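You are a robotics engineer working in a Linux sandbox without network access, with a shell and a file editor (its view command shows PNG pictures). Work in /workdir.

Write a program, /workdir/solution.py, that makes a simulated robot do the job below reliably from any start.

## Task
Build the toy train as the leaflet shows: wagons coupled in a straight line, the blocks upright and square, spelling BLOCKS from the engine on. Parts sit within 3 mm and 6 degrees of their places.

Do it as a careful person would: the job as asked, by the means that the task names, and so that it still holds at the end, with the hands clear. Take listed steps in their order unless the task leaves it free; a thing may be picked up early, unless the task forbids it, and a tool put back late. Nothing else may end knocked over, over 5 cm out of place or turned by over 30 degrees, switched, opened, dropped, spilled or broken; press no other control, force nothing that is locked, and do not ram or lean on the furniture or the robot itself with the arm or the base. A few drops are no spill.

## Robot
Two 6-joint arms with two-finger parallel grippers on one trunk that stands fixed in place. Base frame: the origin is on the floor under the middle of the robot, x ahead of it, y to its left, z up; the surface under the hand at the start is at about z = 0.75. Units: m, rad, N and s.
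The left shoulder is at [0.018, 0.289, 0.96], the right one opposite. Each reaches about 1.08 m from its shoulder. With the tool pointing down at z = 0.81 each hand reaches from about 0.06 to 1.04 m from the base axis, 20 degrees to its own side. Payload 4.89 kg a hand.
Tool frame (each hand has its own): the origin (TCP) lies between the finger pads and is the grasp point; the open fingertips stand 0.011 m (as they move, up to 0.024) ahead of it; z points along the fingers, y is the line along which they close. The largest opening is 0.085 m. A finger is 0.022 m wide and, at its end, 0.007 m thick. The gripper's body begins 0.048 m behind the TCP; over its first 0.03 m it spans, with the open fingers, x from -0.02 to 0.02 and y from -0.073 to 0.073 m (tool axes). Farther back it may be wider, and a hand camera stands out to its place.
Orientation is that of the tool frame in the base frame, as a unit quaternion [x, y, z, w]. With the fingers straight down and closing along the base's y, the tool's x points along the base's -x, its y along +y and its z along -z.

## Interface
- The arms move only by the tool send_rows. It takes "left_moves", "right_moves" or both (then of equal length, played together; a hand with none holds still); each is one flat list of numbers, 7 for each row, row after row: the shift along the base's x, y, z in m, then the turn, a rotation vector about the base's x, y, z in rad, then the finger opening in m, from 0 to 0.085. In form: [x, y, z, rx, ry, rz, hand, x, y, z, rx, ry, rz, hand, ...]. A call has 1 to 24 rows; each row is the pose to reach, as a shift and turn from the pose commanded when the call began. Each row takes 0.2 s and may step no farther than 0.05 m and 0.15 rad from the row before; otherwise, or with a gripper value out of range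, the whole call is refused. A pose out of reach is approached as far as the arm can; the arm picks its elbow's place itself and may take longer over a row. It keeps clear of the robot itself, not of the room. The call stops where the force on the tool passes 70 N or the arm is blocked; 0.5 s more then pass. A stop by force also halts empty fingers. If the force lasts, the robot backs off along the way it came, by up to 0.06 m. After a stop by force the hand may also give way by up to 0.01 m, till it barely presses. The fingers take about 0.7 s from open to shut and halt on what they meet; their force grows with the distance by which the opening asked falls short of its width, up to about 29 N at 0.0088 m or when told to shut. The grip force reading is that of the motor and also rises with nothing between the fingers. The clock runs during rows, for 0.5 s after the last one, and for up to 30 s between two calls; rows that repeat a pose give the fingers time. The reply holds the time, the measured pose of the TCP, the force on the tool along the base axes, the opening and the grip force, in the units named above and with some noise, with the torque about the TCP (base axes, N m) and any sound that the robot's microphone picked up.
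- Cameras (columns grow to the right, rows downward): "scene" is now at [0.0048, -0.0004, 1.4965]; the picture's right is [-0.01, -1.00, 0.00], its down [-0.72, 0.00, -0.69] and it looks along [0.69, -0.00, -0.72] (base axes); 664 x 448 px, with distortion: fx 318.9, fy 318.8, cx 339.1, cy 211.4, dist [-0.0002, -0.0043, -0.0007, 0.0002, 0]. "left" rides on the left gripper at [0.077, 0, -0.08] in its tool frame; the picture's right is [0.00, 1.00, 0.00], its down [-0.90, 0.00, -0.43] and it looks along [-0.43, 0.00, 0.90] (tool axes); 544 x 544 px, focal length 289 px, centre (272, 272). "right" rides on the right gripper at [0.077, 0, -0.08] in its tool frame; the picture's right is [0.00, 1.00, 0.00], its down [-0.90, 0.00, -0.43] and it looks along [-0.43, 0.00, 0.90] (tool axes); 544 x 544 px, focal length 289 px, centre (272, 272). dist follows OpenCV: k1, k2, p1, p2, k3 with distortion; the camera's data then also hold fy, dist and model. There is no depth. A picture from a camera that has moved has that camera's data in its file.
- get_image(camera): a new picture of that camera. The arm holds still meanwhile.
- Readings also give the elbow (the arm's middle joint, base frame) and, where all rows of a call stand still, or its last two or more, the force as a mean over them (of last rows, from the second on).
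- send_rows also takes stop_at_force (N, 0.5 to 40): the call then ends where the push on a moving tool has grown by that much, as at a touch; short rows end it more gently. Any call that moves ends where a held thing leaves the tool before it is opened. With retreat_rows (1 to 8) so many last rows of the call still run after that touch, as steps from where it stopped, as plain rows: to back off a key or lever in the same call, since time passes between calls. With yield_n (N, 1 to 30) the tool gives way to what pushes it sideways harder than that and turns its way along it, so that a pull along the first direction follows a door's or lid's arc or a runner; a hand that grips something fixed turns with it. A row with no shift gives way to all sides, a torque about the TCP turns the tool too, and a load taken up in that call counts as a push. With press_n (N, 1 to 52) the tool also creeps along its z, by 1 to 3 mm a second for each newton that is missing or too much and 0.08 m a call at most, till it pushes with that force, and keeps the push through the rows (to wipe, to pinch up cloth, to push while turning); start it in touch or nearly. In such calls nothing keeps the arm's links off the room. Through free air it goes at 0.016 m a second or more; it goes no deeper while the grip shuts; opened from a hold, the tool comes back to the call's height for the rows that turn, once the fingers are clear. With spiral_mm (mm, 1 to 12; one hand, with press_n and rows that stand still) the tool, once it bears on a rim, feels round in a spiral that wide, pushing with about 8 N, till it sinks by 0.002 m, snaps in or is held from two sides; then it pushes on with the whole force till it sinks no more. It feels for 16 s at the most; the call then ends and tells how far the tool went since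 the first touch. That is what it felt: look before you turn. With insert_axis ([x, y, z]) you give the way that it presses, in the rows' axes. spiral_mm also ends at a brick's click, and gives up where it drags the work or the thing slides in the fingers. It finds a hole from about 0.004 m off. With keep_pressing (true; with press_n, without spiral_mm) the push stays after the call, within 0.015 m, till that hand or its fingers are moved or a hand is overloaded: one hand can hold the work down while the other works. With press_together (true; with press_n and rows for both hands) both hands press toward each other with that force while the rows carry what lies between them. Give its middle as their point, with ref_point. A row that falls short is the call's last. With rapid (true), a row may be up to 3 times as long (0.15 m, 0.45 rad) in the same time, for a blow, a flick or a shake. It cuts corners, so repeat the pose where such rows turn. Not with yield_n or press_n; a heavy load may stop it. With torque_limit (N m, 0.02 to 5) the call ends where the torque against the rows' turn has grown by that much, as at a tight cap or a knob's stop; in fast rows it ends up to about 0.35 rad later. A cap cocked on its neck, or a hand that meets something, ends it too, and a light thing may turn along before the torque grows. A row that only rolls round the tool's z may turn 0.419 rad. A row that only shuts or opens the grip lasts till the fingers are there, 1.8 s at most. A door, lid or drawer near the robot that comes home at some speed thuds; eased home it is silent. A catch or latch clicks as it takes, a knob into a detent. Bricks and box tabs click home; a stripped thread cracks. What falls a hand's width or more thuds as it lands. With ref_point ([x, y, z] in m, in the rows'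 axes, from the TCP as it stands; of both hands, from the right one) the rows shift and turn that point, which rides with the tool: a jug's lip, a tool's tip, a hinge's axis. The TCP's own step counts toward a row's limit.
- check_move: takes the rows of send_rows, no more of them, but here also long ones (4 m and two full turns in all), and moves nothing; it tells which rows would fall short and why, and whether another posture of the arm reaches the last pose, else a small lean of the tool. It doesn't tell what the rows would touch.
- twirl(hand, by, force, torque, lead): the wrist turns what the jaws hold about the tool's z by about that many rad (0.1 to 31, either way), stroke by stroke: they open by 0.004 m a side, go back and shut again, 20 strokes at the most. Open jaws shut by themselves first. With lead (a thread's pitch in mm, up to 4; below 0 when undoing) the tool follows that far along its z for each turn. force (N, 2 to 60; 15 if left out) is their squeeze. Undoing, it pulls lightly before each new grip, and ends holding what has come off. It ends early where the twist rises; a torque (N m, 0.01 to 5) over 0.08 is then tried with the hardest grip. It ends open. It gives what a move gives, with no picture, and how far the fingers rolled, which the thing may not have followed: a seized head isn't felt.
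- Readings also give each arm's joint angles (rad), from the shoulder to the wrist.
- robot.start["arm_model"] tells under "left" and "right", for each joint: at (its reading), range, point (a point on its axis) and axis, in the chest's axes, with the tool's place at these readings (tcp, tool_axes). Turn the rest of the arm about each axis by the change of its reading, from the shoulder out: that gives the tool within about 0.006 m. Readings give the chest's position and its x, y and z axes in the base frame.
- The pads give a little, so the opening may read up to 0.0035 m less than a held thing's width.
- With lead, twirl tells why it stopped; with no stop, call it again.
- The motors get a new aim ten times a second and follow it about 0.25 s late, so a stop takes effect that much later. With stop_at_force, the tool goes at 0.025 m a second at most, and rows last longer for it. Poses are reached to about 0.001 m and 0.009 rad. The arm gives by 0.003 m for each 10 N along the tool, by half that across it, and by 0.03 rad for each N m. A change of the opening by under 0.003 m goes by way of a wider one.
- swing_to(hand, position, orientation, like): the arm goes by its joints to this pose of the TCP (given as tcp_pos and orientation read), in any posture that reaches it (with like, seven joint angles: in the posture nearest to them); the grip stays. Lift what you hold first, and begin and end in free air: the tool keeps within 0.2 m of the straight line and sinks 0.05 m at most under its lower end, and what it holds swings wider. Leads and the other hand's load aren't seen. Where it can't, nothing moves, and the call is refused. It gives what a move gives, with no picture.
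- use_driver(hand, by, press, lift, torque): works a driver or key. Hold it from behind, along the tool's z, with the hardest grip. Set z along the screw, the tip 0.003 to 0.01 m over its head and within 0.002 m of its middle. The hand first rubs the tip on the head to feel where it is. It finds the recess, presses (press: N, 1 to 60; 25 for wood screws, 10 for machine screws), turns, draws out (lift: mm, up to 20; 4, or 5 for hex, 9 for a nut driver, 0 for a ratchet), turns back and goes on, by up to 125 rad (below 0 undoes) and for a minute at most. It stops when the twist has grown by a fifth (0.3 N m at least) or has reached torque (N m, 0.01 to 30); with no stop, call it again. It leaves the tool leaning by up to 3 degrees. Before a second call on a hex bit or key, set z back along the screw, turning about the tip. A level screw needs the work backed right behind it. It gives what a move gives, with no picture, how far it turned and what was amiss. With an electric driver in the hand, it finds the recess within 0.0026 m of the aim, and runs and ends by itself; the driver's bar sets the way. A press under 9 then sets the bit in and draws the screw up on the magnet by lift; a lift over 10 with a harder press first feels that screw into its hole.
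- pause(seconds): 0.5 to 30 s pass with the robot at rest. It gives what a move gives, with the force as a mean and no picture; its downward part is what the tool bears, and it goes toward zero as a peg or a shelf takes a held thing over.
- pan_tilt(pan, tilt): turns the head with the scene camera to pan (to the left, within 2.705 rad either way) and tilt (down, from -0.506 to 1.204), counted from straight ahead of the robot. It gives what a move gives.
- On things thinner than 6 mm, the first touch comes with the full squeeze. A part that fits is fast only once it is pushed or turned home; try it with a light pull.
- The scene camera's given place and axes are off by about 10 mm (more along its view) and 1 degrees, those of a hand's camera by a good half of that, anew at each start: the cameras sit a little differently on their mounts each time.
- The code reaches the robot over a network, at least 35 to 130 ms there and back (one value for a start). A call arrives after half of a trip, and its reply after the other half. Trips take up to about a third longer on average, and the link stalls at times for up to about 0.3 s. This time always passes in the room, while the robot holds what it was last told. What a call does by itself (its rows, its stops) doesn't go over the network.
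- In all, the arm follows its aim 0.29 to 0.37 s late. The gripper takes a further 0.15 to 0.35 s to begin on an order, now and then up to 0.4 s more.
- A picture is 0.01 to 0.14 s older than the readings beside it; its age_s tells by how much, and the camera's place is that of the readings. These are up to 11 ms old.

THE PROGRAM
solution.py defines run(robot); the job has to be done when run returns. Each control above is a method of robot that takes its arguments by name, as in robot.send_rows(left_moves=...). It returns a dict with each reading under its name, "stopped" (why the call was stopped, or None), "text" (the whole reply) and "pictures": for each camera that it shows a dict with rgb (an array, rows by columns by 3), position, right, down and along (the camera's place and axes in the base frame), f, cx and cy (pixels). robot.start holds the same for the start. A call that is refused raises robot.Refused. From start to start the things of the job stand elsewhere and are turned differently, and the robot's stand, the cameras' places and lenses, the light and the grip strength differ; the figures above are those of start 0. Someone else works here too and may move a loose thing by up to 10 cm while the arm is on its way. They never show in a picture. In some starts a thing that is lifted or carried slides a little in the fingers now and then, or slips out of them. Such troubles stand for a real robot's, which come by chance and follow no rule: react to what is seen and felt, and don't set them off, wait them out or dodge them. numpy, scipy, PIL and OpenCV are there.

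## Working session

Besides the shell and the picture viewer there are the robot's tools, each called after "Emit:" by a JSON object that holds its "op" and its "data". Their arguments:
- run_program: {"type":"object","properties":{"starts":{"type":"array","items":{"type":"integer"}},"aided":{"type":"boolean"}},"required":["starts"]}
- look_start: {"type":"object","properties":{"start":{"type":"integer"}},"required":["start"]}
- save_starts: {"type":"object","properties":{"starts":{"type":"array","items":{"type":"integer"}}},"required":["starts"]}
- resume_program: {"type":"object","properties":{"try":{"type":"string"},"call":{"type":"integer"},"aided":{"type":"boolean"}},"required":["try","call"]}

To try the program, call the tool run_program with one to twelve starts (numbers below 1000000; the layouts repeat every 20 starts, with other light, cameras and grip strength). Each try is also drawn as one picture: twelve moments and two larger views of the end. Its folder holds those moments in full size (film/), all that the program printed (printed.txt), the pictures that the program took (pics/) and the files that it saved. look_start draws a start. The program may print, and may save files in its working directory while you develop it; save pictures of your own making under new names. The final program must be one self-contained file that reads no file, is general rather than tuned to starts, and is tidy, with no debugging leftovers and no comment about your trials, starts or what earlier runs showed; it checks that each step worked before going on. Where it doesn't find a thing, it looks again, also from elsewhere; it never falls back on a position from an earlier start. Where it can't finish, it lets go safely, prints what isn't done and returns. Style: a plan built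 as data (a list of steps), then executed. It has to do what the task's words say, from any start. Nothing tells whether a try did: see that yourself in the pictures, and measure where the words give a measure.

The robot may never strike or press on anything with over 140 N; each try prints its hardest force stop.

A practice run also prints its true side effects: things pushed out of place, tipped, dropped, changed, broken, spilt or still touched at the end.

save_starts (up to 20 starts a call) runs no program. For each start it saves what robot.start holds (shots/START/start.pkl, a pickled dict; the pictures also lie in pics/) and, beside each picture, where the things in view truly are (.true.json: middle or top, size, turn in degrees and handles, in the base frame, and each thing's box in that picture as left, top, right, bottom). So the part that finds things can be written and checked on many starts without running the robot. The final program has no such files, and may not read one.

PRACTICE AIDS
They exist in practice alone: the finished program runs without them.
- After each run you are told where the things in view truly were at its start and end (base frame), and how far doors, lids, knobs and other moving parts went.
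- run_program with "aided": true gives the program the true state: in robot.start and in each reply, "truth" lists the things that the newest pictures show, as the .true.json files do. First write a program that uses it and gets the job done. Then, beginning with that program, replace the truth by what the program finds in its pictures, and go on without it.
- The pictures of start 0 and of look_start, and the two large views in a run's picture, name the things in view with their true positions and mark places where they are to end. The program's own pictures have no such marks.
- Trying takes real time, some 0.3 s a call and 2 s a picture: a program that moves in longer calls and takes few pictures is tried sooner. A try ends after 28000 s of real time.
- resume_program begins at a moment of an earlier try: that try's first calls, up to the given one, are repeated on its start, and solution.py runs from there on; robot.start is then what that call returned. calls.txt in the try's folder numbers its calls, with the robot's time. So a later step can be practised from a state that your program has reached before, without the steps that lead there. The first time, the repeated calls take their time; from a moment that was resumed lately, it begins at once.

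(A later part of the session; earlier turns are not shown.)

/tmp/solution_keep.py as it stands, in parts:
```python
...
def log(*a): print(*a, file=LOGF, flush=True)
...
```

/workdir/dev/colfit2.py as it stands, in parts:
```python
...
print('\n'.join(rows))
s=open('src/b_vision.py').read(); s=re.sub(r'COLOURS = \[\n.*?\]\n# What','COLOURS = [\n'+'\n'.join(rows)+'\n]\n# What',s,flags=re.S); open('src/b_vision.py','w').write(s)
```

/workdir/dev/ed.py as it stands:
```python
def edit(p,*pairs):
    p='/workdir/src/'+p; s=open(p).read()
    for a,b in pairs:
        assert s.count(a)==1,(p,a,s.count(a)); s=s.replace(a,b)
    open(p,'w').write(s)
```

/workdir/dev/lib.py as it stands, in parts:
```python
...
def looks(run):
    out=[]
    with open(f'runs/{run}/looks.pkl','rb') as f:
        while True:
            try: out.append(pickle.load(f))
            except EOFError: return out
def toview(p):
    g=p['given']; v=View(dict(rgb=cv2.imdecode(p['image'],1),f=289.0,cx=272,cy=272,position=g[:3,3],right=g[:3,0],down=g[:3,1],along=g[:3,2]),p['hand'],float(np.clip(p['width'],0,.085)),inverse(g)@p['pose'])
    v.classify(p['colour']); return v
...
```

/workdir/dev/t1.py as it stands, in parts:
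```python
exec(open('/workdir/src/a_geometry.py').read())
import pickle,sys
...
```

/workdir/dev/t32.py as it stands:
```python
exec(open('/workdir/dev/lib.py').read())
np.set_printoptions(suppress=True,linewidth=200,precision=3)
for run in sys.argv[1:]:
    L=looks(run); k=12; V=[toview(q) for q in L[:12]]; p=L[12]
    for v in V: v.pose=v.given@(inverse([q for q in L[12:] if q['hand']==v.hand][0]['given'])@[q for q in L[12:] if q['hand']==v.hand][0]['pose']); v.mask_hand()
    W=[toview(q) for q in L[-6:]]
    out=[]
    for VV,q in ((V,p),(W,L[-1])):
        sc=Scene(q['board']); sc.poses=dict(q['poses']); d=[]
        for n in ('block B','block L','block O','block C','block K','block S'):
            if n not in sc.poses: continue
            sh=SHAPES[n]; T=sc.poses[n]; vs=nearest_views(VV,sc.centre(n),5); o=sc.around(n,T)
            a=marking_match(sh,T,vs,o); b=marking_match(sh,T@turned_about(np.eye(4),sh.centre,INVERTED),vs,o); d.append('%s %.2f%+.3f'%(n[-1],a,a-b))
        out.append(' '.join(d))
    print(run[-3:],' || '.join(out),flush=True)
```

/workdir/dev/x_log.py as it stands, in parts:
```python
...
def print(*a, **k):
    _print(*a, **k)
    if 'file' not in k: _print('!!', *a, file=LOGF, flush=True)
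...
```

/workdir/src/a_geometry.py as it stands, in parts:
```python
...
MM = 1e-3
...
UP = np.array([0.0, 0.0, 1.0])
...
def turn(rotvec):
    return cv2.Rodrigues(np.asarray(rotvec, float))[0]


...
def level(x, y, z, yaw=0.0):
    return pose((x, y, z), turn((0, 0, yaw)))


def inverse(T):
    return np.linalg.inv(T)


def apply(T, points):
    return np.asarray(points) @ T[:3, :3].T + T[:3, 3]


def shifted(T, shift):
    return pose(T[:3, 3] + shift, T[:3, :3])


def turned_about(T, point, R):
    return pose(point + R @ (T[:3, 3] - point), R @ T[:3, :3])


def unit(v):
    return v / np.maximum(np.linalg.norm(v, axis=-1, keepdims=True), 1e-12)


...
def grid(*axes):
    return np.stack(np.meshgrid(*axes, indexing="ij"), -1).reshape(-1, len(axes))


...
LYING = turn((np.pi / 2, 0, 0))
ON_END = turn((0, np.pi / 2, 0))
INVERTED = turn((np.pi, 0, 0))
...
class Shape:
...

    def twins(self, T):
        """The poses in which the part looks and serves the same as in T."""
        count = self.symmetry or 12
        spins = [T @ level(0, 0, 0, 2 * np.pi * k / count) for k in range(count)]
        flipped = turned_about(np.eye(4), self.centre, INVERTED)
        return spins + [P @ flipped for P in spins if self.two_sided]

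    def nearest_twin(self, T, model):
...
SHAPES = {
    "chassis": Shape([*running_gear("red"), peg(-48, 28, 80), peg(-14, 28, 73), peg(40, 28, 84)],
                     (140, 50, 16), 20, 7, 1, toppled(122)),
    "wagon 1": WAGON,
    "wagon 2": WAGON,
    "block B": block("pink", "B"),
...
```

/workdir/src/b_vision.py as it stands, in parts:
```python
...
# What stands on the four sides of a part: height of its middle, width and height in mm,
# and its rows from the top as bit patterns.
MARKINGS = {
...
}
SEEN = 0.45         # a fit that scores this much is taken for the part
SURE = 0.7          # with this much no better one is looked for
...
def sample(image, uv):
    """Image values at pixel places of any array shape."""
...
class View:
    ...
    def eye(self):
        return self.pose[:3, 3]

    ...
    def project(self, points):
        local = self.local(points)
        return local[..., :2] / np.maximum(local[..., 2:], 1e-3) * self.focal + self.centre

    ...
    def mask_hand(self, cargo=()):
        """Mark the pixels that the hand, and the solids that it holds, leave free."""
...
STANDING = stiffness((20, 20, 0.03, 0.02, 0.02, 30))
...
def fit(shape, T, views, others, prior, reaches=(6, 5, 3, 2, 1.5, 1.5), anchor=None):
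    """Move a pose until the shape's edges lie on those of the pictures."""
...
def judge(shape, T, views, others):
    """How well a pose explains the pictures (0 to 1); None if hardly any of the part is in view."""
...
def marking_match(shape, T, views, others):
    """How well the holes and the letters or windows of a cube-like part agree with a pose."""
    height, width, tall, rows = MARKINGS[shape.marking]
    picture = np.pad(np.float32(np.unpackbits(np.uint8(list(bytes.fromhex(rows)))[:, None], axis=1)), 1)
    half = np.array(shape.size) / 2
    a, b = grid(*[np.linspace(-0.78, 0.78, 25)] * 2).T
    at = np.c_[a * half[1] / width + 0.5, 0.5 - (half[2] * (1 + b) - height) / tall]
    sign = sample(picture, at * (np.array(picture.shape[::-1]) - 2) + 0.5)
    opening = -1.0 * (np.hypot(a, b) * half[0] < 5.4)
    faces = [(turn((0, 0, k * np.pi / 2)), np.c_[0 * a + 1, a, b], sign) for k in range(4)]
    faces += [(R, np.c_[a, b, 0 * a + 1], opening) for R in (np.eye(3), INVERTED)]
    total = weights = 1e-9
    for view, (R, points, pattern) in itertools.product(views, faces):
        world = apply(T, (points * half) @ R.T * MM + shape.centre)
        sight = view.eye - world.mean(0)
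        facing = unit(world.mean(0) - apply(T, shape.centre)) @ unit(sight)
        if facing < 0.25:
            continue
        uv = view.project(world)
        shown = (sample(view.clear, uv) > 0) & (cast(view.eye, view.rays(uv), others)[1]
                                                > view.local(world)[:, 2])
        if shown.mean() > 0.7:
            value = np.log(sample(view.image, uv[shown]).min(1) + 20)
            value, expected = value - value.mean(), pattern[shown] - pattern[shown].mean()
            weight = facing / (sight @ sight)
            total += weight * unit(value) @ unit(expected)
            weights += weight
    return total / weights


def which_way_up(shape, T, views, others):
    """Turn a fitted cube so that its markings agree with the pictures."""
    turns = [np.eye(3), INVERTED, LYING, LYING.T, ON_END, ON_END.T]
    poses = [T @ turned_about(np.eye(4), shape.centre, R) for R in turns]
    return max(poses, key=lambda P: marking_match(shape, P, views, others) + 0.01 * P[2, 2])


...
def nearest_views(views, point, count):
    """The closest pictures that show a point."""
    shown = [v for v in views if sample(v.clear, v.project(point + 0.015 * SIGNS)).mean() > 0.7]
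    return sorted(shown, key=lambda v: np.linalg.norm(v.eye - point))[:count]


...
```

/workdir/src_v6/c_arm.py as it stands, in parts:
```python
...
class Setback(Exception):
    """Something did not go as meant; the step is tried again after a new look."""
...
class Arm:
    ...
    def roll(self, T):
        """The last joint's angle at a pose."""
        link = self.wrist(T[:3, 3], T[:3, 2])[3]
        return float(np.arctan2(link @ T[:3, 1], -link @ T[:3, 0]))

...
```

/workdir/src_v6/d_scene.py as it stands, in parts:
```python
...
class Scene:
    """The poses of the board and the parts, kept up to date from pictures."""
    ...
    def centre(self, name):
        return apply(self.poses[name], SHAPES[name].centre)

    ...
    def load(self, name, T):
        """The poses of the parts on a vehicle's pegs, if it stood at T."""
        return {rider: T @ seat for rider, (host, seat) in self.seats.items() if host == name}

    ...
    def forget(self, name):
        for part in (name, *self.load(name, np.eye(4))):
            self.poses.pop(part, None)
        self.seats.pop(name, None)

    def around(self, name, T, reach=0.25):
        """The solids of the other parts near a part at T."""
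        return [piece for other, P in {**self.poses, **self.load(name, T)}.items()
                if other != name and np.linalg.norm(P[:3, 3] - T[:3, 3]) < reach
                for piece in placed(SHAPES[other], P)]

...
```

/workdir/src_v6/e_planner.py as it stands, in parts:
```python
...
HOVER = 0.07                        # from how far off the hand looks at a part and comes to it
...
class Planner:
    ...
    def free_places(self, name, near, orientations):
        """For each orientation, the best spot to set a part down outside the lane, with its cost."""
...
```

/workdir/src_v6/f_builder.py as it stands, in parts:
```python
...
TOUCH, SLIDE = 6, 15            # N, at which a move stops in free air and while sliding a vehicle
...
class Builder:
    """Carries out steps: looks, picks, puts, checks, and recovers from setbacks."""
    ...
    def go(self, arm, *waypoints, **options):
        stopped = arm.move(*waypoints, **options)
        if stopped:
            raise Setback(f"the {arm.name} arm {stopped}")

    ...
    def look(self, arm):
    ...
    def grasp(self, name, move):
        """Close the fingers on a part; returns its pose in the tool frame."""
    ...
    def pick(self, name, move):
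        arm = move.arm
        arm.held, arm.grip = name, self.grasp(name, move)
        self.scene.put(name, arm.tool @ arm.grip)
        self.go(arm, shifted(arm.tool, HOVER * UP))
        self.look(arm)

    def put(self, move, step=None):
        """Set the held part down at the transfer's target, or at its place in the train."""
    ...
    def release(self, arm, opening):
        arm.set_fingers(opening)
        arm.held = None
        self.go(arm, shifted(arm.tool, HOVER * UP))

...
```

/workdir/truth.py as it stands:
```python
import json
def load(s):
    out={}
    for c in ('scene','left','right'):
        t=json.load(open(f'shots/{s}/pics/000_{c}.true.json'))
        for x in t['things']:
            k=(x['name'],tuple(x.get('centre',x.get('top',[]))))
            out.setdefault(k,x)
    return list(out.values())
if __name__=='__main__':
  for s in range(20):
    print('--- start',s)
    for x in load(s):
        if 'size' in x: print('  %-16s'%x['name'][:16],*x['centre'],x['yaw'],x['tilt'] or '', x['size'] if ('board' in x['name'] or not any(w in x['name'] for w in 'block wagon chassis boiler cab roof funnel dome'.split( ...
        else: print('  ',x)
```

View /workdir/pics/m.png

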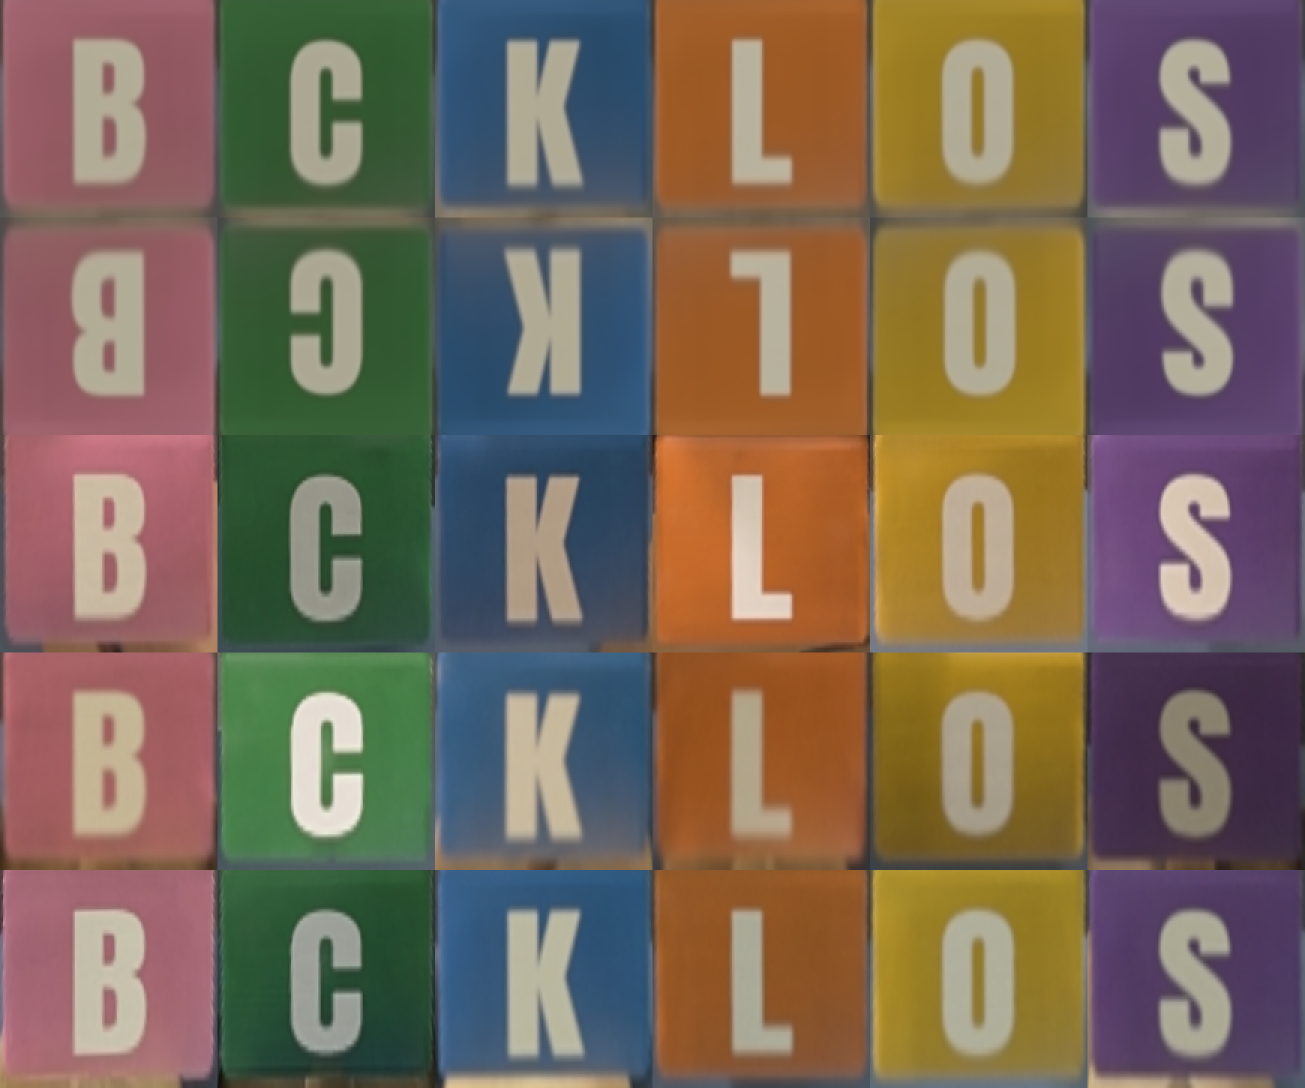

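```bash
cd /workdir; export OMP_NUM_THREADS=1; cat > dev/t34.py <<'E'
exec(open('/workdir/dev/lib.py').read())
np.set_printoptions(suppress=True,linewidth=200,precision=3)
D=pickle.load(open('dev/held.pkl','rb')); P=.2
a,b=np.meshgrid(np.arange(-50,51)*P,-np.arange(-80,81)*P); acc={}; info={}
for d in D:
    v=toview(d['p']); sh=SHAPES[d['name']]
    for k in range(4):
        F=d['T']@level(0,0,0,k*np.pi/2); W=apply(F,np.stack([0*a+18,a,b+18],-1)*MM); m=W.mean((0,1)); s=F[:3,:3].T@unit(v.eye-m); uv=v.project(W)
        if s[0]<.4 or sample(v.clear,uv).mean()<.97: continue
        im=np.log(sample(v.image,uv).min(-1)+20); lo,hi=np.percentile(im,(30,88)); im=np.clip((np.exp(im)-np.exp(lo))/(np.exp(hi)-np.exp(lo)),-.2,1.2)
        acc.setdefault(d['name'],[]).append(np.float32(im)); info.setdefault(d['name'],[]).append((s[1]/s[0],s[2]/s[0],d['run'],d['i']))
out={}
for n in sorted(acc):
    M=np.mean(acc[n],0)
    for it in range(2):
        al=[];sh_=[]
        for im in acc[n]:
            r=cv2.matchTemplate(im,M[8:-8,8:-8],cv2.TM_CCOEFF_NORMED); j,i=np.unravel_index(r.argmax(),r.shape); al.append(np.roll(im,(8-j,8-i),(0,1))); sh_.append((i-8,8-j,r.max()))
        M=np.mean([x for x,s in zip(al,sh_) if s[2]>.9],0)
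    B=M>.5; ys,xs=np.nonzero(B); cx,cy=(a[0,xs.min()]+a[0,xs.max()])/2,(b[ys.min(),0]+b[ys.max(),0])/2
    print(n,len(al),'box',np.ptp(xs)*P+P,np.ptp(ys)*P+P,'centre',round(cx,2),round(cy,2),'sd',np.std(sh_,0)[:2]*P)
    for q,s in zip(info[n],sh_):
        if abs(q[0])>.5 or q[1]<.9: print('    ',np.round(q[:2],2),q[2:],'offset',round(cx+s[0]*P,2),round(cy+s[1]*P,2),round(s[2],2))
    out[n]=(M,cx,cy)
pickle.dump(out,open('dev/glyphs.pkl','wb'))
E
python3 dev/t34.py
```

```text
block B 66 box 12.0 24.2 centre 0.1 -0.4 sd [0.055 0.153]
block C 57 box 11.8 24.0 centre 0.0 -0.7 sd [0.083 0.174]
block K 63 box 12.8 24.8 centre 0.1 -0.9 sd [0.103 0.115]
block L 62 box 10.0 24.2 centre 0.1 -0.6 sd [0.036 0.128]
block O 53 box 11.8 24.2 centre -0.2 -0.6 sd [0.    0.106]
block S 62 box 12.0 24.400000000000002 centre -0.1 -0.7 sd [0.056 0.142]
```

```bash
cd /workdir; export OMP_NUM_THREADS=1; cat > dev/t35.py <<'E'
exec(open('/workdir/dev/lib.py').read())
np.set_printoptions(suppress=True,linewidth=200,precision=3)
G=pickle.load(open('dev/glyphs.pkl','rb')); P=.2
a,b=np.meshgrid(np.arange(-50,51)*P,-np.arange(-80,81)*P); rows=[]
for run in ['021_start220','026_start245','026_start251','025_start275']:
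  L=looks(run)
  for i,p in enumerate(L[12:],12):
    v=None
    for n,T in p['poses'].items():
        if not n.startswith('block') or n==p['held'] or np.linalg.norm(T[:3,3]-p['pose'][:3,3])>.24: continue
        v=v or toview(p); sh=SHAPES[n]; sc=Scene(p['board']); sc.poses=dict(p['poses']); o=sc.around(n,T)
        T=fit(sh,T,[v],o,STANDING,(4,3,2,1.5))
        if (judge(sh,T,[v],o) or 0)<.8: continue
        for k in range(4):
            F=T@level(0,0,0,k*np.pi/2); W=apply(F,np.stack([0*a+18,a,b+18],-1)*MM); m=W.mean((0,1)); s=F[:3,:3].T@unit(v.eye-m); uv=v.project(W)
            if s[0]<.4 or sample(v.clear,uv).mean()<.97: continue
            M,cx,cy=G[n]; r=cv2.matchTemplate(np.float32(sample(v.image,uv).min(-1)),M[10:-10,10:-10],cv2.TM_CCOEFF_NORMED); j,i2=np.unravel_index(r.argmax(),r.shape)
            if r.max()>.85: rows.append((s[1]/s[0],s[2]/s[0],cx+(i2-10)*P,cy+(10-j)*P,T[2,2]))
R_=np.array(rows); print(len(R_)); print(R_[R_[:,4]<.5])
print('horizontal',np.polyfit(R_[:,0],R_[:,2],1),'vertical',np.polyfit(R_[:,1],R_[:,3],1))
E
python3 dev/t35.py
```

```text
42
[]
horizontal [-0.334 -0.075] vertical [-0.225  0.128]
```

```bash
cd /workdir; export OMP_NUM_THREADS=1; cat > dev/t36.py <<'E'
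exec(open('/workdir/dev/lib.py').read())
G=pickle.load(open('dev/glyphs.pkl','rb')); P=.2
for n in ['block B','block L','block O','block C','block K','block S']:
    M,cx,cy=G[n]; x,y=np.meshgrid((np.arange(16)-7.5)*.8+cx,(15.5-np.arange(32))*.8+cy)
    bits=sample(cv2.blur(M,(3,3)),np.stack([x/P+50,80-y/P],-1))>.5
    if n=='block O': bits=(lambda q:(q+q[::-1,::-1])>1)(sample(cv2.blur(M,(3,3)),np.stack([x/P+50,80-y/P],-1)))
    h=[np.packbits(r).tobytes().hex().upper() for r in bits]
    print('    "%s": (18, 12.8, 25.6, "%s "\n          "%s"),'%(n[-1],' '.join(h[:16]),' '.join(h[16:])))
    if n=='block S': print('\n'.join(''.join('#' if c else '.' for c in r)+'  '+''.join('#' if c else '.' for c in q) for r,q in zip(bits,bits[::-1,::-1])))
E
python3 dev/t36.py
```

```text
    "B": (18, 12.8, 25.6, "0000 7FF0 FFFC FFFC FFFE FFFE FE7E 7E7E 7E7E 7E7E 7E7E 7E7E 7FFE 7FFC 7FF8 7FFC "
          "7FFE 7EFE 7E7E 7E7E 7E7F 7E7F 7E7F 7E7E 7E7E 7FFE 7FFE 7FFE 7FFC 7FF8 7FF0 0000"),
    "L": (18, 12.8, 25.6, "0000 3F00 3F00 3F00 3F00 3F00 3F00 3F00 3F00 3F00 3F00 3F00 3F00 3F00 3F00 3F00 "
          "3F00 3F00 3F00 3F00 3F00 3F00 3F00 3F00 3F00 3FFC 3FFC 3FFC 3FFC 3FFC 3FFC 0000"),
    "O": (18, 12.8, 25.6, "0000 07E0 1FF8 3FFC 7FFE 7FFE 7FFE 7E7E 7E7E 7E7E 7E7E 7E7E 7E7E 7E7E 7E7E 7E7E "
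          "7E7E 7E7E 7E7E 7E7E 7E7E 7E7E 7E7E 7E7E 7E7E 7FFE 7FFE 7FFE 3FFC 1FF8 07E0 0000"),
    "C": (18, 12.8, 25.6, "0000 07E0 1FF8 3FFC 3FFE 7FFE 7FFE 7E7E 7E7E 7E7E 7E7E 7E7E 7E7E 7E00 7E00 7E00 "
          "7E00 7E00 7E7E 7E7E 7E7E 7E7E 7E7E 7E7E 7E7E 7FFE 7FFE 7FFE 3FFC 1FF8 07F0 0000"),
    "K": (18, 12.8, 25.6, "0000 FE7E FE7E FEFE FEFE FEFC FEFC FFFC FFFC FFF8 FFF8 FFF8 FFF8 FFF8 FFF0 FFF0 "
          "FFF8 FFF8 FFF8 FFFC FFFC FFFC FEFC FEFE FEFE FEFE FEFE FE7F FE7F FE7F FE7F 0000"),
    "S": (18, 12.8, 25.6, "0000 0FF0 3FF8 3FFC 7FFC 7FFE 7FFE FE7E FE7E FE7E 7F00 7F80 7FC0 3FE0 1FF0 0FF8 "
          "07FC 03FE 01FE 7EFE FE7E FE7E FE7E FE7E 7E7E 7FFE 7FFE 7FFC 3FFC 1FF8 0FF0 0000"),
................  ................
....########....  ....########....
..###########...  ...##########...
..############..  ..############..
.#############..  ..#############.
.##############.  .##############.
.##############.  .##############.
#######..######.  .######..######.
#######..######.  .######..#######
#######..######.  .######..#######
.#######........  .######..#######
.########.......  .######..#######
.#########......  .#######.######.
..#########.....  .########.......
...#########....  .#########......
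....#########...  ..#########.....
.....#########..  ...#########....
......#########.  ....#########...
.......########.  .....#########..
.######.#######.  ......#########.
#######..######.  .......########.
#######..######.  ........#######.
#######..######.  .######..#######
#######..######.  .######..#######
.######..######.  .######..#######
.##############.  .##############.
.##############.  .##############.
.#############..  ..#############.
..############..  ..############..
...##########...  ...###########..
....########....  ....########....
................  ................
```

```bash
cd /workdir; export OMP_NUM_THREADS=1; python3 - <<'E'
import sys,re; sys.path.insert(0,'dev')
from ed import edit
s=open('src/b_vision.py').read()
i=s.index('# and its rows from the top as bit patterns.'); j=s.index('SEEN = 0.45')
s=s[:i]+'''# and its rows from the top as patterns of 16 bits.
MARKINGS = {
    "B": (18, 12.8, 25.6, "0000 7FF0 FFFC FFFC FFFE FFFE FE7E 7E7E 7E7E 7E7E 7E7E 7E7E 7FFE 7FFC 7FF8 7FFC "
                          "7FFE 7EFE 7E7E 7E7E 7E7F 7E7F 7E7F 7E7E 7E7E 7FFE 7FFE 7FFE 7FFC 7FF8 7FF0 0000"),
    "L": (18, 12.8, 25.6, "0000 " + 24 * "3F00 " + 6 * "3FFC " + "0000"),
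    "O": (18, 12.8, 25.6, "0000 07E0 1FF8 3FFC 7FFE 7FFE 7FFE 7E7E 7E7E 7E7E 7E7E 7E7E 7E7E 7E7E 7E7E 7E7E "
                          "7E7E 7E7E 7E7E 7E7E 7E7E 7E7E 7E7E 7E7E 7E7E 7FFE 7FFE 7FFE 3FFC 1FF8 07E0 0000"),
    "C": (18, 12.8, 25.6, "0000 07E0 1FF8 3FFC 3FFE 7FFE 7FFE 7E7E 7E7E 7E7E 7E7E 7E7E 7E7E 7E00 7E00 7E00 "
                          "7E00 7E00 7E7E 7E7E 7E7E 7E7E 7E7E 7E7E 7E7E 7FFE 7FFE 7FFE 3FFC 1FF8 07F0 0000"),
    "K": (18, 12.8, 25.6, "0000 FE7E FE7E FEFE FEFE FEFC FEFC FFFC FFFC FFF8 FFF8 FFF8 FFF8 FFF8 FFF0 FFF0 "
                          "FFF8 FFF8 FFF8 FFFC FFFC FFFC FEFC FEFE FEFE FEFE FEFE FE7F FE7F FE7F FE7F 0000"),
    "S": (18, 12.8, 25.6, "0000 0FF0 3FF8 3FFC 7FFC 7FFE 7FFE FE7E FE7E FE7E 7F00 7F80 7FC0 3FE0 1FF0 0FF8 "
                          "07FC 03FE 01FE 7EFE FE7E FE7E FE7E FE7E 7E7E 7FFE 7FFE 7FFC 3FFC 1FF8 0FF0 0000"),
    "window": (30.6, 26.5, 19, 12 * "FFFF "),
}
'''+s[j:]
open('src/b_vision.py','w').write(s)
edit('b_vision.py',
('''    picture = np.pad(np.float32(np.unpackbits(np.uint8(list(bytes.fromhex(rows)))[:, None], axis=1)), 1)
    half = np.array(shape.size) / 2
    a, b = grid(*[np.linspace(-0.78, 0.78, 25)] * 2).T
''','''    picture = np.pad(np.float32(np.unpackbits(np.uint8(list(bytes.fromhex(rows))))).reshape(-1, 16), 1)
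    half, count = np.array(shape.size) / 2, 81
    a, b = grid(*[np.linspace(-0.88, 0.88, count)] * 2).T
'''),
('''    opening = -1.0 * (np.hypot(a, b) * half[0] < 5.4)
''','''    opening = np.float32(np.hypot(a, b) * half[0] > 5.4)
'''),
('''            value = np.log(sample(view.image, uv[shown]).min(1) + 20)
            value, expected = value - value.mean(), pattern[shown] - pattern[shown].mean()
            weight = facing / (sight @ sight)
            total += weight * unit(value) @ unit(expected)
''','''            value = np.log(sample(view.image, uv).min(1) + 20)
            value[~shown] = np.median(value[shown])
            # The pattern is cut smaller than the face, so that it may settle where it fits best.
            match = cv2.matchTemplate(value.reshape(count, count), pattern.reshape(count, count)[4:-4, 4:-4],
                                      cv2.TM_CCOEFF_NORMED)
            weight = facing / (sight @ sight)
            total += weight * match.max()
'''))
E
cat > dev/t37.py <<'E'
exec(open('/workdir/dev/lib.py').read())
np.set_printoptions(suppress=True,linewidth=200,precision=3)
D=pickle.load(open('dev/held.pkl','rb')); M={}; t=time.time()
for d in D:
    v=toview(d['p']); sh=SHAPES[d['name']]; T=d['T']
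    a=marking_match(sh,T,[v],[]); b=marking_match(sh,T@turned_about(np.eye(4),sh.centre,INVERTED),[v],[])
    M.setdefault(d['name'],[]).append((a-b,a))
    if a-b<.008 and d['name']!='block O': print(d['run'],d['i'],d['name'],'%.3f %.3f'%(a,a-b),(inverse(v.tool)@T)[:3,2])
for n in sorted(M): print(n,np.percentile(np.array(M[n])[:,0],(0,5,25,50,100)),np.percentile(np.array(M[n])[:,1],(0,50)))
print(time.time()-t)
E
python3 dev/t37.py > /tmp/a.txt & python3 dev/t32.py $(cd runs; ls -d 02[056]_*); wait; cat /tmp/a.txt
```

```text
119 B 0.91+0.013 L 0.94+0.083 O 0.92+0.000 C 0.95+0.015 K 0.91+0.019 S 0.93+0.002 || B 0.91+0.011 L 0.87+0.206 O 0.90+0.000 C 0.91+0.043 K 0.92+0.035 S 0.92+0.015
237 B 0.93+0.005 L 0.91+0.139 O 0.95+0.000 C 0.94+0.015 K 0.95+0.005 S 0.93+0.001 || B 0.92+0.012 L 0.90+0.170 O 0.91-0.000 C 0.92+0.032 K 0.90+0.031 S 0.95+0.012
258 B 0.84+0.006 L 0.92+0.077 O 0.93-0.000 C 0.91+0.036 K 0.88+0.008 S 0.88-0.002 || B 0.90+0.009 L 0.90+0.190 O 0.91+0.000 C 0.90+0.024 K 0.90+0.024 S 0.93+0.004
020_start258 78 block C 0.542 0.000 [ 0.508 -0.    -0.861]
020_start258 79 block C 0.520 0.000 [ 0.532 -0.001 -0.847]
020_start258 80 block C 0.644 0.000 [ 0.527 -0.002 -0.85 ]
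020_start258 81 block C 0.635 0.000 [ 0.533 -0.002 -0.846]
block B [0.015 0.02  0.022 0.023 0.031] [0.866 0.915]
block C [0.    0.    0.041 0.043 0.064] [0.52 0.93]
block K [0.026 0.03  0.036 0.038 0.045] [0.816 0.919]
block L [0.09  0.171 0.204 0.213 0.328] [0.765 0.932]
block O [-0. -0. -0.  0.  0.] [0.817 0.931]
block S [0.014 0.018 0.029 0.032 0.044] [0.864 0.931]
56.36387896537781Traceback (most recent call last):
  File "/workdir/dev/t32.py", line 4, in <module>
    L=looks(run); k=12; V=[toview(q) for q in L[:12]]; p=L[12]
  File "<string>", line 45, in looks
FileNotFoundError: [Errno 2] No such file or directory: 'runs/020_start264/looks.pkl'
```

```bash
cd /workdir; export OMP_NUM_THREADS=1; cat > dev/t38.py <<'E'
exec(open('/workdir/dev/lib.py').read())
np.set_printoptions(suppress=True,linewidth=200,precision=3)
for run in sys.argv[1:]:
    L=looks(run); V=[toview(q) for q in L[:12]]; p=L[12]
    for v in V:
        q=[q for q in L[12:] if q['hand']==v.hand]
        if q: v.pose=v.given@inverse(q[0]['given'])@q[0]['pose']; v.mask_hand()
    sc=Scene(p['board']); sc.poses=dict(p['poses']); d=[]; t=time.time()
    for n in ('block B','block L','block O','block C','block K','block S','cab'):
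        if n not in sc.poses: continue
        sh=SHAPES[n]; T=sc.poses[n]; vs=nearest_views(V,sc.centre(n),5); o=sc.around(n,T)
        m=[marking_match(sh,T@turned_about(np.eye(4),sh.centre,R),vs,o) for R in (np.eye(3), INVERTED, LYING, LYING.T, ON_END, ON_END.T)]
        d.append('%s%s %.2f %+.3f %+.2f'%(n[-1],'*' if T[2,2]<.5 else '',m[0],m[0]-m[1],m[0]-max(m[2:])))
    print(run[-3:],' | '.join(d),'%.0fs'%(time.time()-t),flush=True)
E
python3 dev/t38.py 020_start119 020_start237 020_start258 020_start266 020_start269 021_start220 > /tmp/a.txt 2>&1 & python3 dev/t38.py 021_start223 021_start241 025_start222 025_start275 026_start245 026_start251 011_start108; wait; cat /tmp/a.txt
```

```text
223 B 0.94 +0.005 +1.25 | L 0.94 +0.105 +1.04 | O 0.93 +0.000 +1.19 | C 0.90 +0.030 +0.97 | K 0.93 +0.017 +1.10 | S 0.90 +0.000 +1.07 | b 0.95 +0.147 +0.95 1s
241 B 0.93 +0.007 +1.24 | L 0.93 +0.095 +1.01 | O 0.92 -0.000 +1.14 | C 0.94 +0.033 +1.04 | K 0.96 +0.012 +1.26 | S 0.93 +0.017 +0.98 | b 0.95 +0.267 +0.89 1s
222 B 0.88 +0.006 +1.10 | L 0.93 +0.088 +1.02 | O 0.96 +0.000 +1.29 | C 0.94 +0.027 +1.08 | K 0.94 +0.016 +1.22 | S 0.94 +0.001 +1.19 | b 0.95 +0.169 +0.94 1s
275 B 0.84 +0.004 +1.08 | L 0.84 +0.082 +0.90 | O 0.83 -0.000 +0.98 | C 0.90 +0.019 +1.02 | K 0.91 +0.009 +1.15 | S 0.89 +0.001 +1.14 | b 0.95 +0.107 +0.94 1s
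245 B 0.88 +0.004 +1.18 | L 0.84 +0.113 +0.91 | O 0.92 +0.000 +1.24 | C 0.92 +0.020 +1.05 | K 0.90 +0.007 +1.14 | S 0.88 +0.000 +1.08 | b 0.95 +0.330 +0.89 1s
251 B 0.88 +0.005 +1.13 | L 0.86 +0.111 +0.93 | O 0.88 +0.000 +1.09 | C 0.90 +0.021 +1.03 | K 0.88 +0.008 +1.02 | S 0.89 +0.001 +1.09 | b 0.92 +0.429 +0.84 1s
108 B 0.88 +0.007 +1.08 | L 0.90 +0.144 +0.95 | O 0.90 -0.000 +1.14 | C 0.92 +0.027 +1.05 | K 0.89 +0.014 +1.04 | S 0.91 +0.002 +1.13 | b 0.94 +0.113 +0.94 1s
119 B 0.91 +0.013 +1.09 | L 0.94 +0.083 +1.04 | O 0.92 +0.000 +1.15 | C 0.95 +0.015 +1.13 | K 0.91 +0.019 +1.11 | S 0.93 +0.002 +1.17 | b 0.92 +0.114 +0.89 1s
237 B 0.93 +0.005 +1.24 | L 0.91 +0.139 +0.98 | O 0.95 +0.000 +1.20 | C 0.94 +0.015 +1.12 | K 0.95 +0.005 +1.25 | S 0.93 +0.001 +1.15 | b 0.88 +0.224 +0.76 1s
258 B 0.84 +0.006 +1.07 | L 0.92 +0.077 +1.03 | O 0.93 -0.000 +1.18 | C 0.91 +0.036 +1.03 | K 0.88 +0.008 +1.08 | S 0.88 -0.002 +1.08 | b 0.95 +0.439 +0.88 1s
266 B 0.85 +0.004 +1.01 | L 0.82 +0.166 +0.82 | O 0.87 +0.000 +1.04 | C 0.90 +0.016 +1.05 | K 0.89 +0.014 +0.89 | S 0.89 -0.001 +1.11 | b 0.89 +0.525 +0.76 1s
269 B 0.87 +0.004 +1.14 | L 0.89 +0.073 +0.96 | O 0.86 -0.000 +0.89 | C 0.94 +0.011 +1.11 | K 0.88 +0.007 +1.08 | S 0.88 +0.005 +0.91 | b 0.93 +0.612 +0.82 1s
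220 B 0.88 +0.013 +0.98 | L 0.88 +0.111 +0.96 | O 0.89 +0.000 +0.95 | C 0.85 +0.015 +0.98 | K* 0.90 +0.037 +0.89 | S 0.92 +0.003 +1.09 | b 0.94 +0.338 +0.88 1s
```

```bash
cd /workdir; export OMP_NUM_THREADS=1; python3 - <<'E'
import sys,re; sys.path.insert(0,'dev')
from ed import edit
edit('a_geometry.py',
('''    def twins(self, T):
''','''    def overturned(self, T):
        return T @ turned_about(np.eye(4), self.centre, INVERTED)

    def twins(self, T):
'''),
('''        flipped = turned_about(np.eye(4), self.centre, INVERTED)
        return spins + [P @ flipped for P in spins if self.two_sided]
''','''        return spins + [self.overturned(P) for P in spins if self.two_sided]
'''))
edit('b_vision.py',
('''marking_match(shape, P, views, others) + 0.01 * P[2, 2])
''','''marking_match(shape, P, views, others) + 0.004 * P[2, 2])


def is_overturned(shape, T, view):
    """Whether a close picture shows a part's markings the other way up than a pose has them."""
    view.mask_hand()
    return marking_match(shape, shape.overturned(T), [view], []) > marking_match(shape, T, [view], []) + 0.005
'''))
edit('f_builder.py',
('''        arm = move.arm
        arm.held, arm.grip = name, self.grasp(name, move)
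        self.scene.put(name, arm.tool @ arm.grip)
        self.go(arm, shifted(arm.tool, HOVER * UP))
        self.look(arm)
''','''        """Lift a part and read its markings from close by; lay it back if it was misjudged."""
        arm, scene, shape = move.arm, self.scene, SHAPES[name]
        arm.held, arm.grip = name, self.grasp(name, move)
        taken_at, lay = arm.tool, scene.poses[name]
        scene.put(name, arm.tool @ arm.grip)
        self.go(arm, shifted(arm.tool, HOVER * UP))
        view = self.look(arm)
        if shape.marking and is_overturned(shape, scene.poses[name], view):
            arm.move(taken_at, stride=0.005, stop_at_force=TOUCH)
            scene.put(name, shape.overturned(lay))
            self.release(arm, move.pick.opening)
            raise Setback(f"the {name} lies the other way up than it seemed")
'''))
E
cat > dev/x_flip.py <<'E'

# practice only: stand blocks on their heads (or on a side) and have them found anew
FLIPPED = set()
_transfer = Builder.transfer
def transfer(self, step):
    name, sc, pl = step.part, self.scene, self.planner
    if name not in ('block B', 'block C', 'block K', 'block S') or name in FLIPPED or name not in sc.poses: return _transfer(self, step)
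    sh = SHAPES[name]; pick = int(self.robot.start['left_tcp_pos'][0] * 1e4) % 2
    R = INVERTED if name in ('block B', 'block S') or (name == 'block C') == pick else LYING
    if abs(sc.poses[name][2, 2] - R[2, 2]) < .2:
        FLIPPED.add(name); log('FLIPPED', name, sc.poses[name][2, :3].round(2)); sc.forget(name)
        raise Setback('practice: flipped ' + name)
    Rn = R if R is LYING or abs(sc.poses[name][2, 2]) < .5 else LYING
    spots = pl.free_places(name, np.array([.5, -.25, .76]), [turn(k * np.pi / 4 * UP) @ Rn @ turn(j * np.pi / 2 * UP) for k in range(8) for j in range(4)])
    move = pl.transfer(name, sc.poses[name], spots, {})
    if not move or move.pick.in_the_way or move.put.in_the_way: FLIPPED.add(name); return _transfer(self, step)
    self.pick(name, move); self.put(move)
Builder.transfer = transfer
_overturned = is_overturned
def is_overturned(shape, T, view):
    r = _overturned(shape, T, view); log('   overturned?', shape.marking, r, '%.3f' % (marking_match(shape, T, [view], []) - marking_match(shape, shape.overturned(T), [view], []))); return r
_inspect = Builder.inspect
def inspect(self, step):
    _inspect(self, step)
    for a in self.arms: log('TILTS', [(x['name'], x.get('tilt')) for x in self.robot.get_image(camera=a.name).get('truth', []) if 'size' in x])
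    log('TILTS', [(x['name'], x.get('tilt')) for x in self.robot.get_image(camera='scene').get('truth', []) if 'size' in x])
Builder.inspect = inspect
E
cat > dev/t39.py <<'E'
exec(open('/workdir/dev/lib.py').read())
M=[]
for f in sorted(glob.glob('runs/0[12]*/looks.pkl')):
    for p in looks(f.split('/')[1]):
        if p['held']=='cab' and p['image'].ndim<3:
            v=toview(p); sh=SHAPES['cab']; T=p['poses']['cab']; M.append(marking_match(sh,T,[v],[])-marking_match(sh,sh.overturned(T),[v],[]))
print(len(M),np.sort(M).round(2))
E
python3 dev/t39.py; python3 -c "
import json;d=json.load(open('shots/0/pics/000_scene.true.json'));print(str(d)[:900])"; ./build.sh dev/x_log.py dev/x_flip.py
```

```text
82 [0.   0.   0.   0.   0.   0.   0.   0.   0.25 0.26 0.26 0.26 0.26 0.27
 0.27 0.35 0.36 0.36 0.36 0.37 0.38 0.38 0.39 0.39 0.4  0.4  0.42 0.42
 0.42 0.43 0.43 0.44 0.44 0.44 0.44 0.44 0.44 0.44 0.45 0.45 0.45 0.45
 0.45 0.45 0.45 0.45 0.45 0.45 0.45 0.46 0.46 0.46 0.46 0.46 0.46 0.46
 0.47 0.47 0.47 0.47 0.48 0.48 0.49 0.49 0.49 0.49 0.5  0.5  0.5  0.5
 0.5  0.56 0.56 0.56 0.57 0.73 0.73 0.74 0.77 0.77 0.78 0.78]
{'time_s': 0.0, 'things': [{'name': 'red-wheeled engine chassis', 'centre': [0.712, -0.108, 0.801], 'size': [0.164, 0.069, 0.084], 'yaw': 34.0, 'tilt': 0, 'foot_top_z': [0.759, 0.843], 'box': [352, 188, 394, 230]}, {'name': 'train wagon', 'centre': [0.887, -0.002, 0.787], 'size': [0.194, 0.069, 0.056], 'yaw': -90.0, 'tilt': 0, 'foot_top_z': [0.759, 0.815], 'box': [309, 165, 364, 184]}, {'name': 'train wagon', 'centre': [0.899, -0.221, 0.787], 'size': [0.194, 0.069, 0.056], 'yaw': -64.0, 'tilt': 0, 'foot_top_z': [0.759, 0.815], 'box': [375, 159, 421, 185]}, {'name': 'black boiler', 'centre': [0.838, 0.387, 0.776], 'size': [0.07, 0.038, 0.034], 'yaw': -86.0, 'tilt':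 0, 'foot_top_z': [0.759, 0.793], 'box': [211, 176, 235, 190]}, {'name': 'red cab', 'centre': [0.719, 0.001, 0.782], 'size': [0.042, 0.042, 0.046], 'yaw': 174.0, 'tilt': 0, 'foot_top_z': [0.759, 0.805], 'box': [329, 197, 343, 21
```

Emit:
{"op": "run_program", "data": {"starts": [237,258,223], "aided": true}}

```text
start 237: the program ran to its end; ended at 911 s after 519 calls; force stops 0; side effects: none; picture: runs/028_start237/film.png
truly, at the start (base frame, m): red-wheeled engine chassis middle [0.496, -0.036, 0.801], turned 102.0 degrees; train wagon middle [0.668, -0.044, 0.787], turned 79.0 degrees; train wagon middle [0.719, -0.35, 0.787], turned -174.0 degrees; black boiler middle [0.673, 0.107, 0.776], turned 39.0 degrees; red cab middle [0.546, 0.232, 0.782], turned 27.0 degrees; white roof middle [0.444, 0.228, 0.767], turned 178.0 degrees; grey funnel middle [0.571, 0.359, 0.775], turned 39.0 degrees; gold dome middle [0.659, 0.222, 0.77], turned -78.0 degrees; pink peg block middle [0.612, -0.255, 0.777], turned 89.0 degrees; orange peg block middle [0.508, -0.466, 0.777], turned -71.0 degrees; yellow peg block middle [0.438, -0.305, 0.777], turned 166.0 degrees; green peg block middle [0.543, -0.165, 0.777], turned 27.0 degrees; blue peg block middle [0.437, -0.248, 0.777], turned 2.0 degrees; purple peg block middle [0.561, -0.333, 0.777], turned -171.0 degrees; base tier left door middle [0.581, 0.437, 0.871], turned to 0.0 degrees (shut 0.0, open 150.0); base tier door frame middle [0.69, 0.437, 0.846], turned to 90.0 degrees (shut 0.0, open 90.0)
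truly, at the end (base frame, m): red-wheeled engine chassis middle [0.537, 0.173, 0.801], turned -90.0 degrees; train wagon middle [0.537, 0.016, 0.787], turned -90.0 degrees; train wagon middle [0.537, -0.158, 0.787], turned -90.0 degrees; black boiler middle [0.538, 0.217, 0.804], turned 90.0 degrees; red cab middle [0.538, 0.146, 0.81], turned -1.0 degrees; white roof middle [0.538, 0.145, 0.841], turned 180.0 degrees; grey funnel middle [0.538, 0.233, 0.837], turned -6.0 degrees; gold dome middle [0.538, 0.199, 0.832], turned -78.0 degrees; pink peg block middle [0.537, 0.06, 0.805], turned 90.0 degrees; orange peg block middle [0.538, 0.012, 0.805], turned 0.0 degrees; yellow peg block middle [0.537, -0.033, 0.805], turned 180.0 degrees; green peg block middle [0.537, -0.115, 0.805], turned 1.0 degrees; blue peg block middle [0.537, -0.162, 0.805], turned 1.0 degrees; purple peg block middle [0.536, -0.209, 0.805], turned -179.0 degrees; base tier left side panel middle [0.455, 0.638, 0.872], turned to 90.0 degrees (shut 0.0, open 90.0); base tier left door middle [0.581, 0.437, 0.871], turned to 0.0 degrees (shut 0.0, open 150.0)
truly, parts that move: base tier left door turns from 0 (shut) to 150 (open) degrees: 0 at the start, 0 to 0 on the way, 0 at the end; base tier door frame turns from 0 (shut) to 90 (open) degrees: 90 at the start, 90 to 90 on the way, 90 at the end; base tier front snap bead slides from 0 (shut) to 4 (open) mm: 0 at the start, 0 to 0 on the way, 0 at the end; base tier left side panel turns from 0 (shut) to 90 (open) degrees: 90 at the start, 90 to 90 on the way, 90 at the end; base tier right door turns from 0 (shut) to 150 (open) degrees: 0 at the start, 0 to 0 on the way, 0 at the end
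stand chassis: the cab is not where it was
mount block B: practice: flipped block B
mount block B: the block B lies the other way up than it seemed
mount block C: practice: flipped block C
mount block K: practice: flipped block K
mount block S: practice: flipped block S
The train is built.

start 258: the program ran to its end; ended at 981 s after 538 calls; force stops 0; side effects: none; picture: runs/028_start258/film.png
truly, at the start (base frame, m): red-wheeled engine chassis middle [0.581, 0.169, 0.801], turned 99.0 degrees; train wagon middle [0.754, 0.107, 0.787], turned -90.0 degrees; train wagon middle [0.691, -0.14, 0.787], turned 9.0 degrees; black boiler middle [0.691, 0.399, 0.776], turned 74.0 degrees; red cab middle [0.476, 0.434, 0.782], turned -113.0 degrees; white roof middle [0.478, 0.357, 0.767], turned 4.0 degrees; grey funnel middle [0.487, 0.172, 0.775], turned 15.0 degrees; gold dome middle [0.486, 0.273, 0.77], turned 75.0 degrees; pink peg block middle [0.62, -0.321, 0.777], turned 149.0 degrees; orange peg block middle [0.488, -0.065, 0.777], turned -76.0 degrees; yellow peg block middle [0.562, -0.235, 0.777], turned 113.0 degrees; green peg block middle [0.81, 0.433, 0.777], turned 81.0 degrees; blue peg block middle [0.718, -0.335, 0.777], turned 76.0 degrees; purple peg block middle [0.482, -0.313, 0.777], turned 5.0 degrees; base tier left door middle [0.572, 0.525, 0.871], turned to 0.0 degrees (shut 0.0, open 150.0); base tier door frame middle [0.681, 0.523, 0.846], turned to 90.0 degrees (shut 0.0, open 90.0)
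truly, at the end (base frame, m): red-wheeled engine chassis middle [0.655, 0.178, 0.801], turned -90.0 degrees; train wagon middle [0.655, 0.02, 0.787], turned -89.0 degrees; train wagon middle [0.659, -0.155, 0.787], turned -89.0 degrees; black boiler middle [0.655, 0.221, 0.804], turned 90.0 degrees; red cab middle [0.655, 0.15, 0.81], turned -179.0 degrees; white roof middle [0.656, 0.15, 0.841], turned 1.0 degrees; grey funnel middle [0.655, 0.237, 0.837], turned 33.0 degrees; gold dome middle [0.655, 0.203, 0.832], turned 57.0 degrees; pink peg block middle [0.654, 0.063, 0.805], turned -90.0 degrees; orange peg block middle [0.655, 0.017, 0.805], turned -89.0 degrees; yellow peg block middle [0.656, -0.03, 0.805], turned 91.0 degrees; green peg block middle [0.658, -0.11, 0.805], turned 91.0 degrees; blue peg block middle [0.66, -0.158, 0.805], turned 90.0 degrees; purple peg block middle [0.66, -0.205, 0.805], turned 0.0 degrees; base tier left door middle [0.572, 0.525, 0.871], turned to 0.0 degrees (shut 0.0, open 150.0); base tier left side panel middle [0.45, 0.729, 0.872], turned to 90.0 degrees (shut 0.0, open 90.0)
truly, parts that move: base tier left door turns from 0 (shut) to 150 (open) degrees: 0 at the start, 0 to 0 on the way, 0 at the end; base tier door frame turns from 0 (shut) to 90 (open) degrees: 90 at the start, 90 to 90 on the way, 90 at the end; base tier front snap bead slides from 0 (shut) to 4 (open) mm: 0 at the start, 0 to 0 on the way, 0 at the end; base tier left side panel turns from 0 (shut) to 90 (open) degrees: 90 at the start, 90 to 90 on the way, 90 at the end; base tier right door turns from 0 (shut) to 150 (open) degrees: 0 at the start, 0 to 0 on the way, 0 at the end
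stand chassis: the chassis slipped out of the fingers
stand chassis: the left arm stopped in row 1 (left hand): the held thing left the tool; the commanded pose is now the measured one
stand chassis: the left arm stopped in row 6 (left hand): the held thing left the tool; the commanded pose is now the measured one
mount cab: the left arm stopped in row 14 (left hand): the held thing left the tool; the commanded pose is now the measured one
mount block B: practice: flipped block B
mount block B: the block B lies the other way up than it seemed
mount block C: practice: flipped block C
mount block K: practice: flipped block K
mount block S: practice: flipped block S
The train is built.

start 223: the program ran to its end; ended at 1176 s after 628 calls; force stops 0; side effects: none; picture: runs/028_start223/film.png
truly, at the start (base frame, m): red-wheeled engine chassis middle [0.806, 0.22, 0.801], turned 0.0 degrees; train wagon middle [0.842, -0.089, 0.787], turned -24.0 degrees; train wagon middle [0.847, -0.44, 0.786], turned -95.0 degrees; black boiler middle [0.665, 0.282, 0.776], turned -109.0 degrees; red cab middle [0.665, 0.146, 0.782], turned -127.0 degrees; white roof middle [0.833, 0.315, 0.767], turned 104.0 degrees; grey funnel middle [0.917, 0.041, 0.775], turned -23.0 degrees; gold dome middle [0.741, 0.323, 0.77], turned -116.0 degrees; pink peg block middle [0.736, -0.201, 0.777], turned 65.0 degrees; orange peg block middle [0.64, -0.058, 0.777], turned -178.0 degrees; yellow peg block middle [0.82, -0.232, 0.777], turned 114.0 degrees; green peg block middle [0.949, 0.323, 0.777], turned -33.0 degrees; blue peg block middle [0.909, -0.298, 0.777], turned -114.0 degrees; purple peg block middle [0.685, -0.567, 0.768], turned 38.0 degrees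; base tier left door middle [0.731, 0.437, 0.871], turned to 0.0 degrees (shut 0.0, open 150.0); base tier door frame middle [0.84, 0.437, 0.846], turned to 90.0 degrees (shut 0.0, open 90.0)
truly, at the end (base frame, m): red-wheeled engine chassis middle [0.642, 0.007, 0.801], turned -90.0 degrees; train wagon middle [0.641, -0.152, 0.787], turned -90.0 degrees; train wagon middle [0.643, -0.324, 0.787], turned -90.0 degrees; black boiler middle [0.642, 0.05, 0.804], turned -90.0 degrees; red cab middle [0.643, -0.02, 0.81], turned 90.0 degrees; white roof middle [0.643, -0.021, 0.841], turned 0.0 degrees; grey funnel middle [0.642, 0.068, 0.837], turned -47.0 degrees; gold dome middle [0.642, 0.033, 0.832], turned -55.0 degrees; pink peg block middle [0.642, -0.109, 0.805], turned 90.0 degrees; orange peg block middle [0.642, -0.155, 0.805], turned -180.0 degrees; yellow peg block middle [0.642, -0.203, 0.805], turned 90.0 degrees; green peg block middle [0.643, -0.281, 0.805], turned 0.0 degrees; blue peg block middle [0.643, -0.328, 0.805], turned -91.0 degrees; purple peg block middle [0.643, -0.375, 0.805], turned 90.0 degrees; base tier left side panel middle [0.605, 0.638, 0.872], turned to 90.0 degrees (shut 0.0, open 90.0)
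truly, parts that move: base tier left door turns from 0 (shut) to 150 (open) degrees: 0 at the start, 0 to 0 on the way, 0 at the end; base tier door frame turns from 0 (shut) to 90 (open) degrees: 90 at the start, 90 to 90 on the way, 90 at the end; base tier front snap bead slides from 0 (shut) to 4 (open) mm: 0 at the start, 0 to 0 on the way, 0 at the end; base tier left side panel turns from 0 (shut) to 90 (open) degrees: 90 at the start, 90 to 90 on the way, 90 at the end; base tier right door turns from 0 (shut) to 150 (open) degrees: 0 at the start, 0 to 0 on the way, 0 at the end
mount cab: the cab slipped out of the fingers
mount cab: the left arm stopped in row 1 (left hand): the held thing left the tool; the commanded pose is now the measured one
couple wagon 2: the wagon 2 slipped out of the fingers
couple wagon 2: the right arm stopped in row 1 (right hand): the held thing left the tool; the commanded pose is now the measured one
mount block B: the block B is not seen in the fingers
mount block B: the block B slipped out of the fingers
mount block B: the right arm stopped in row 1 (right hand): the held thing left the tool; the commanded pose is now the measured one
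mount block B: practice: flipped block B
mount block C: practice: flipped block C
mount block K: the block K slipped out of the fingers
mount block K: the right arm stopped in row 1 (right hand): the held thing left the tool; the commanded pose is now the measured one
mount block K: practice: flipped block K
mount block S: practice: flipped block S
mount block S: the right arm stopped in row 8 (right hand): the held thing left the tool; the commanded pose is now the measured one
The train is built.
```

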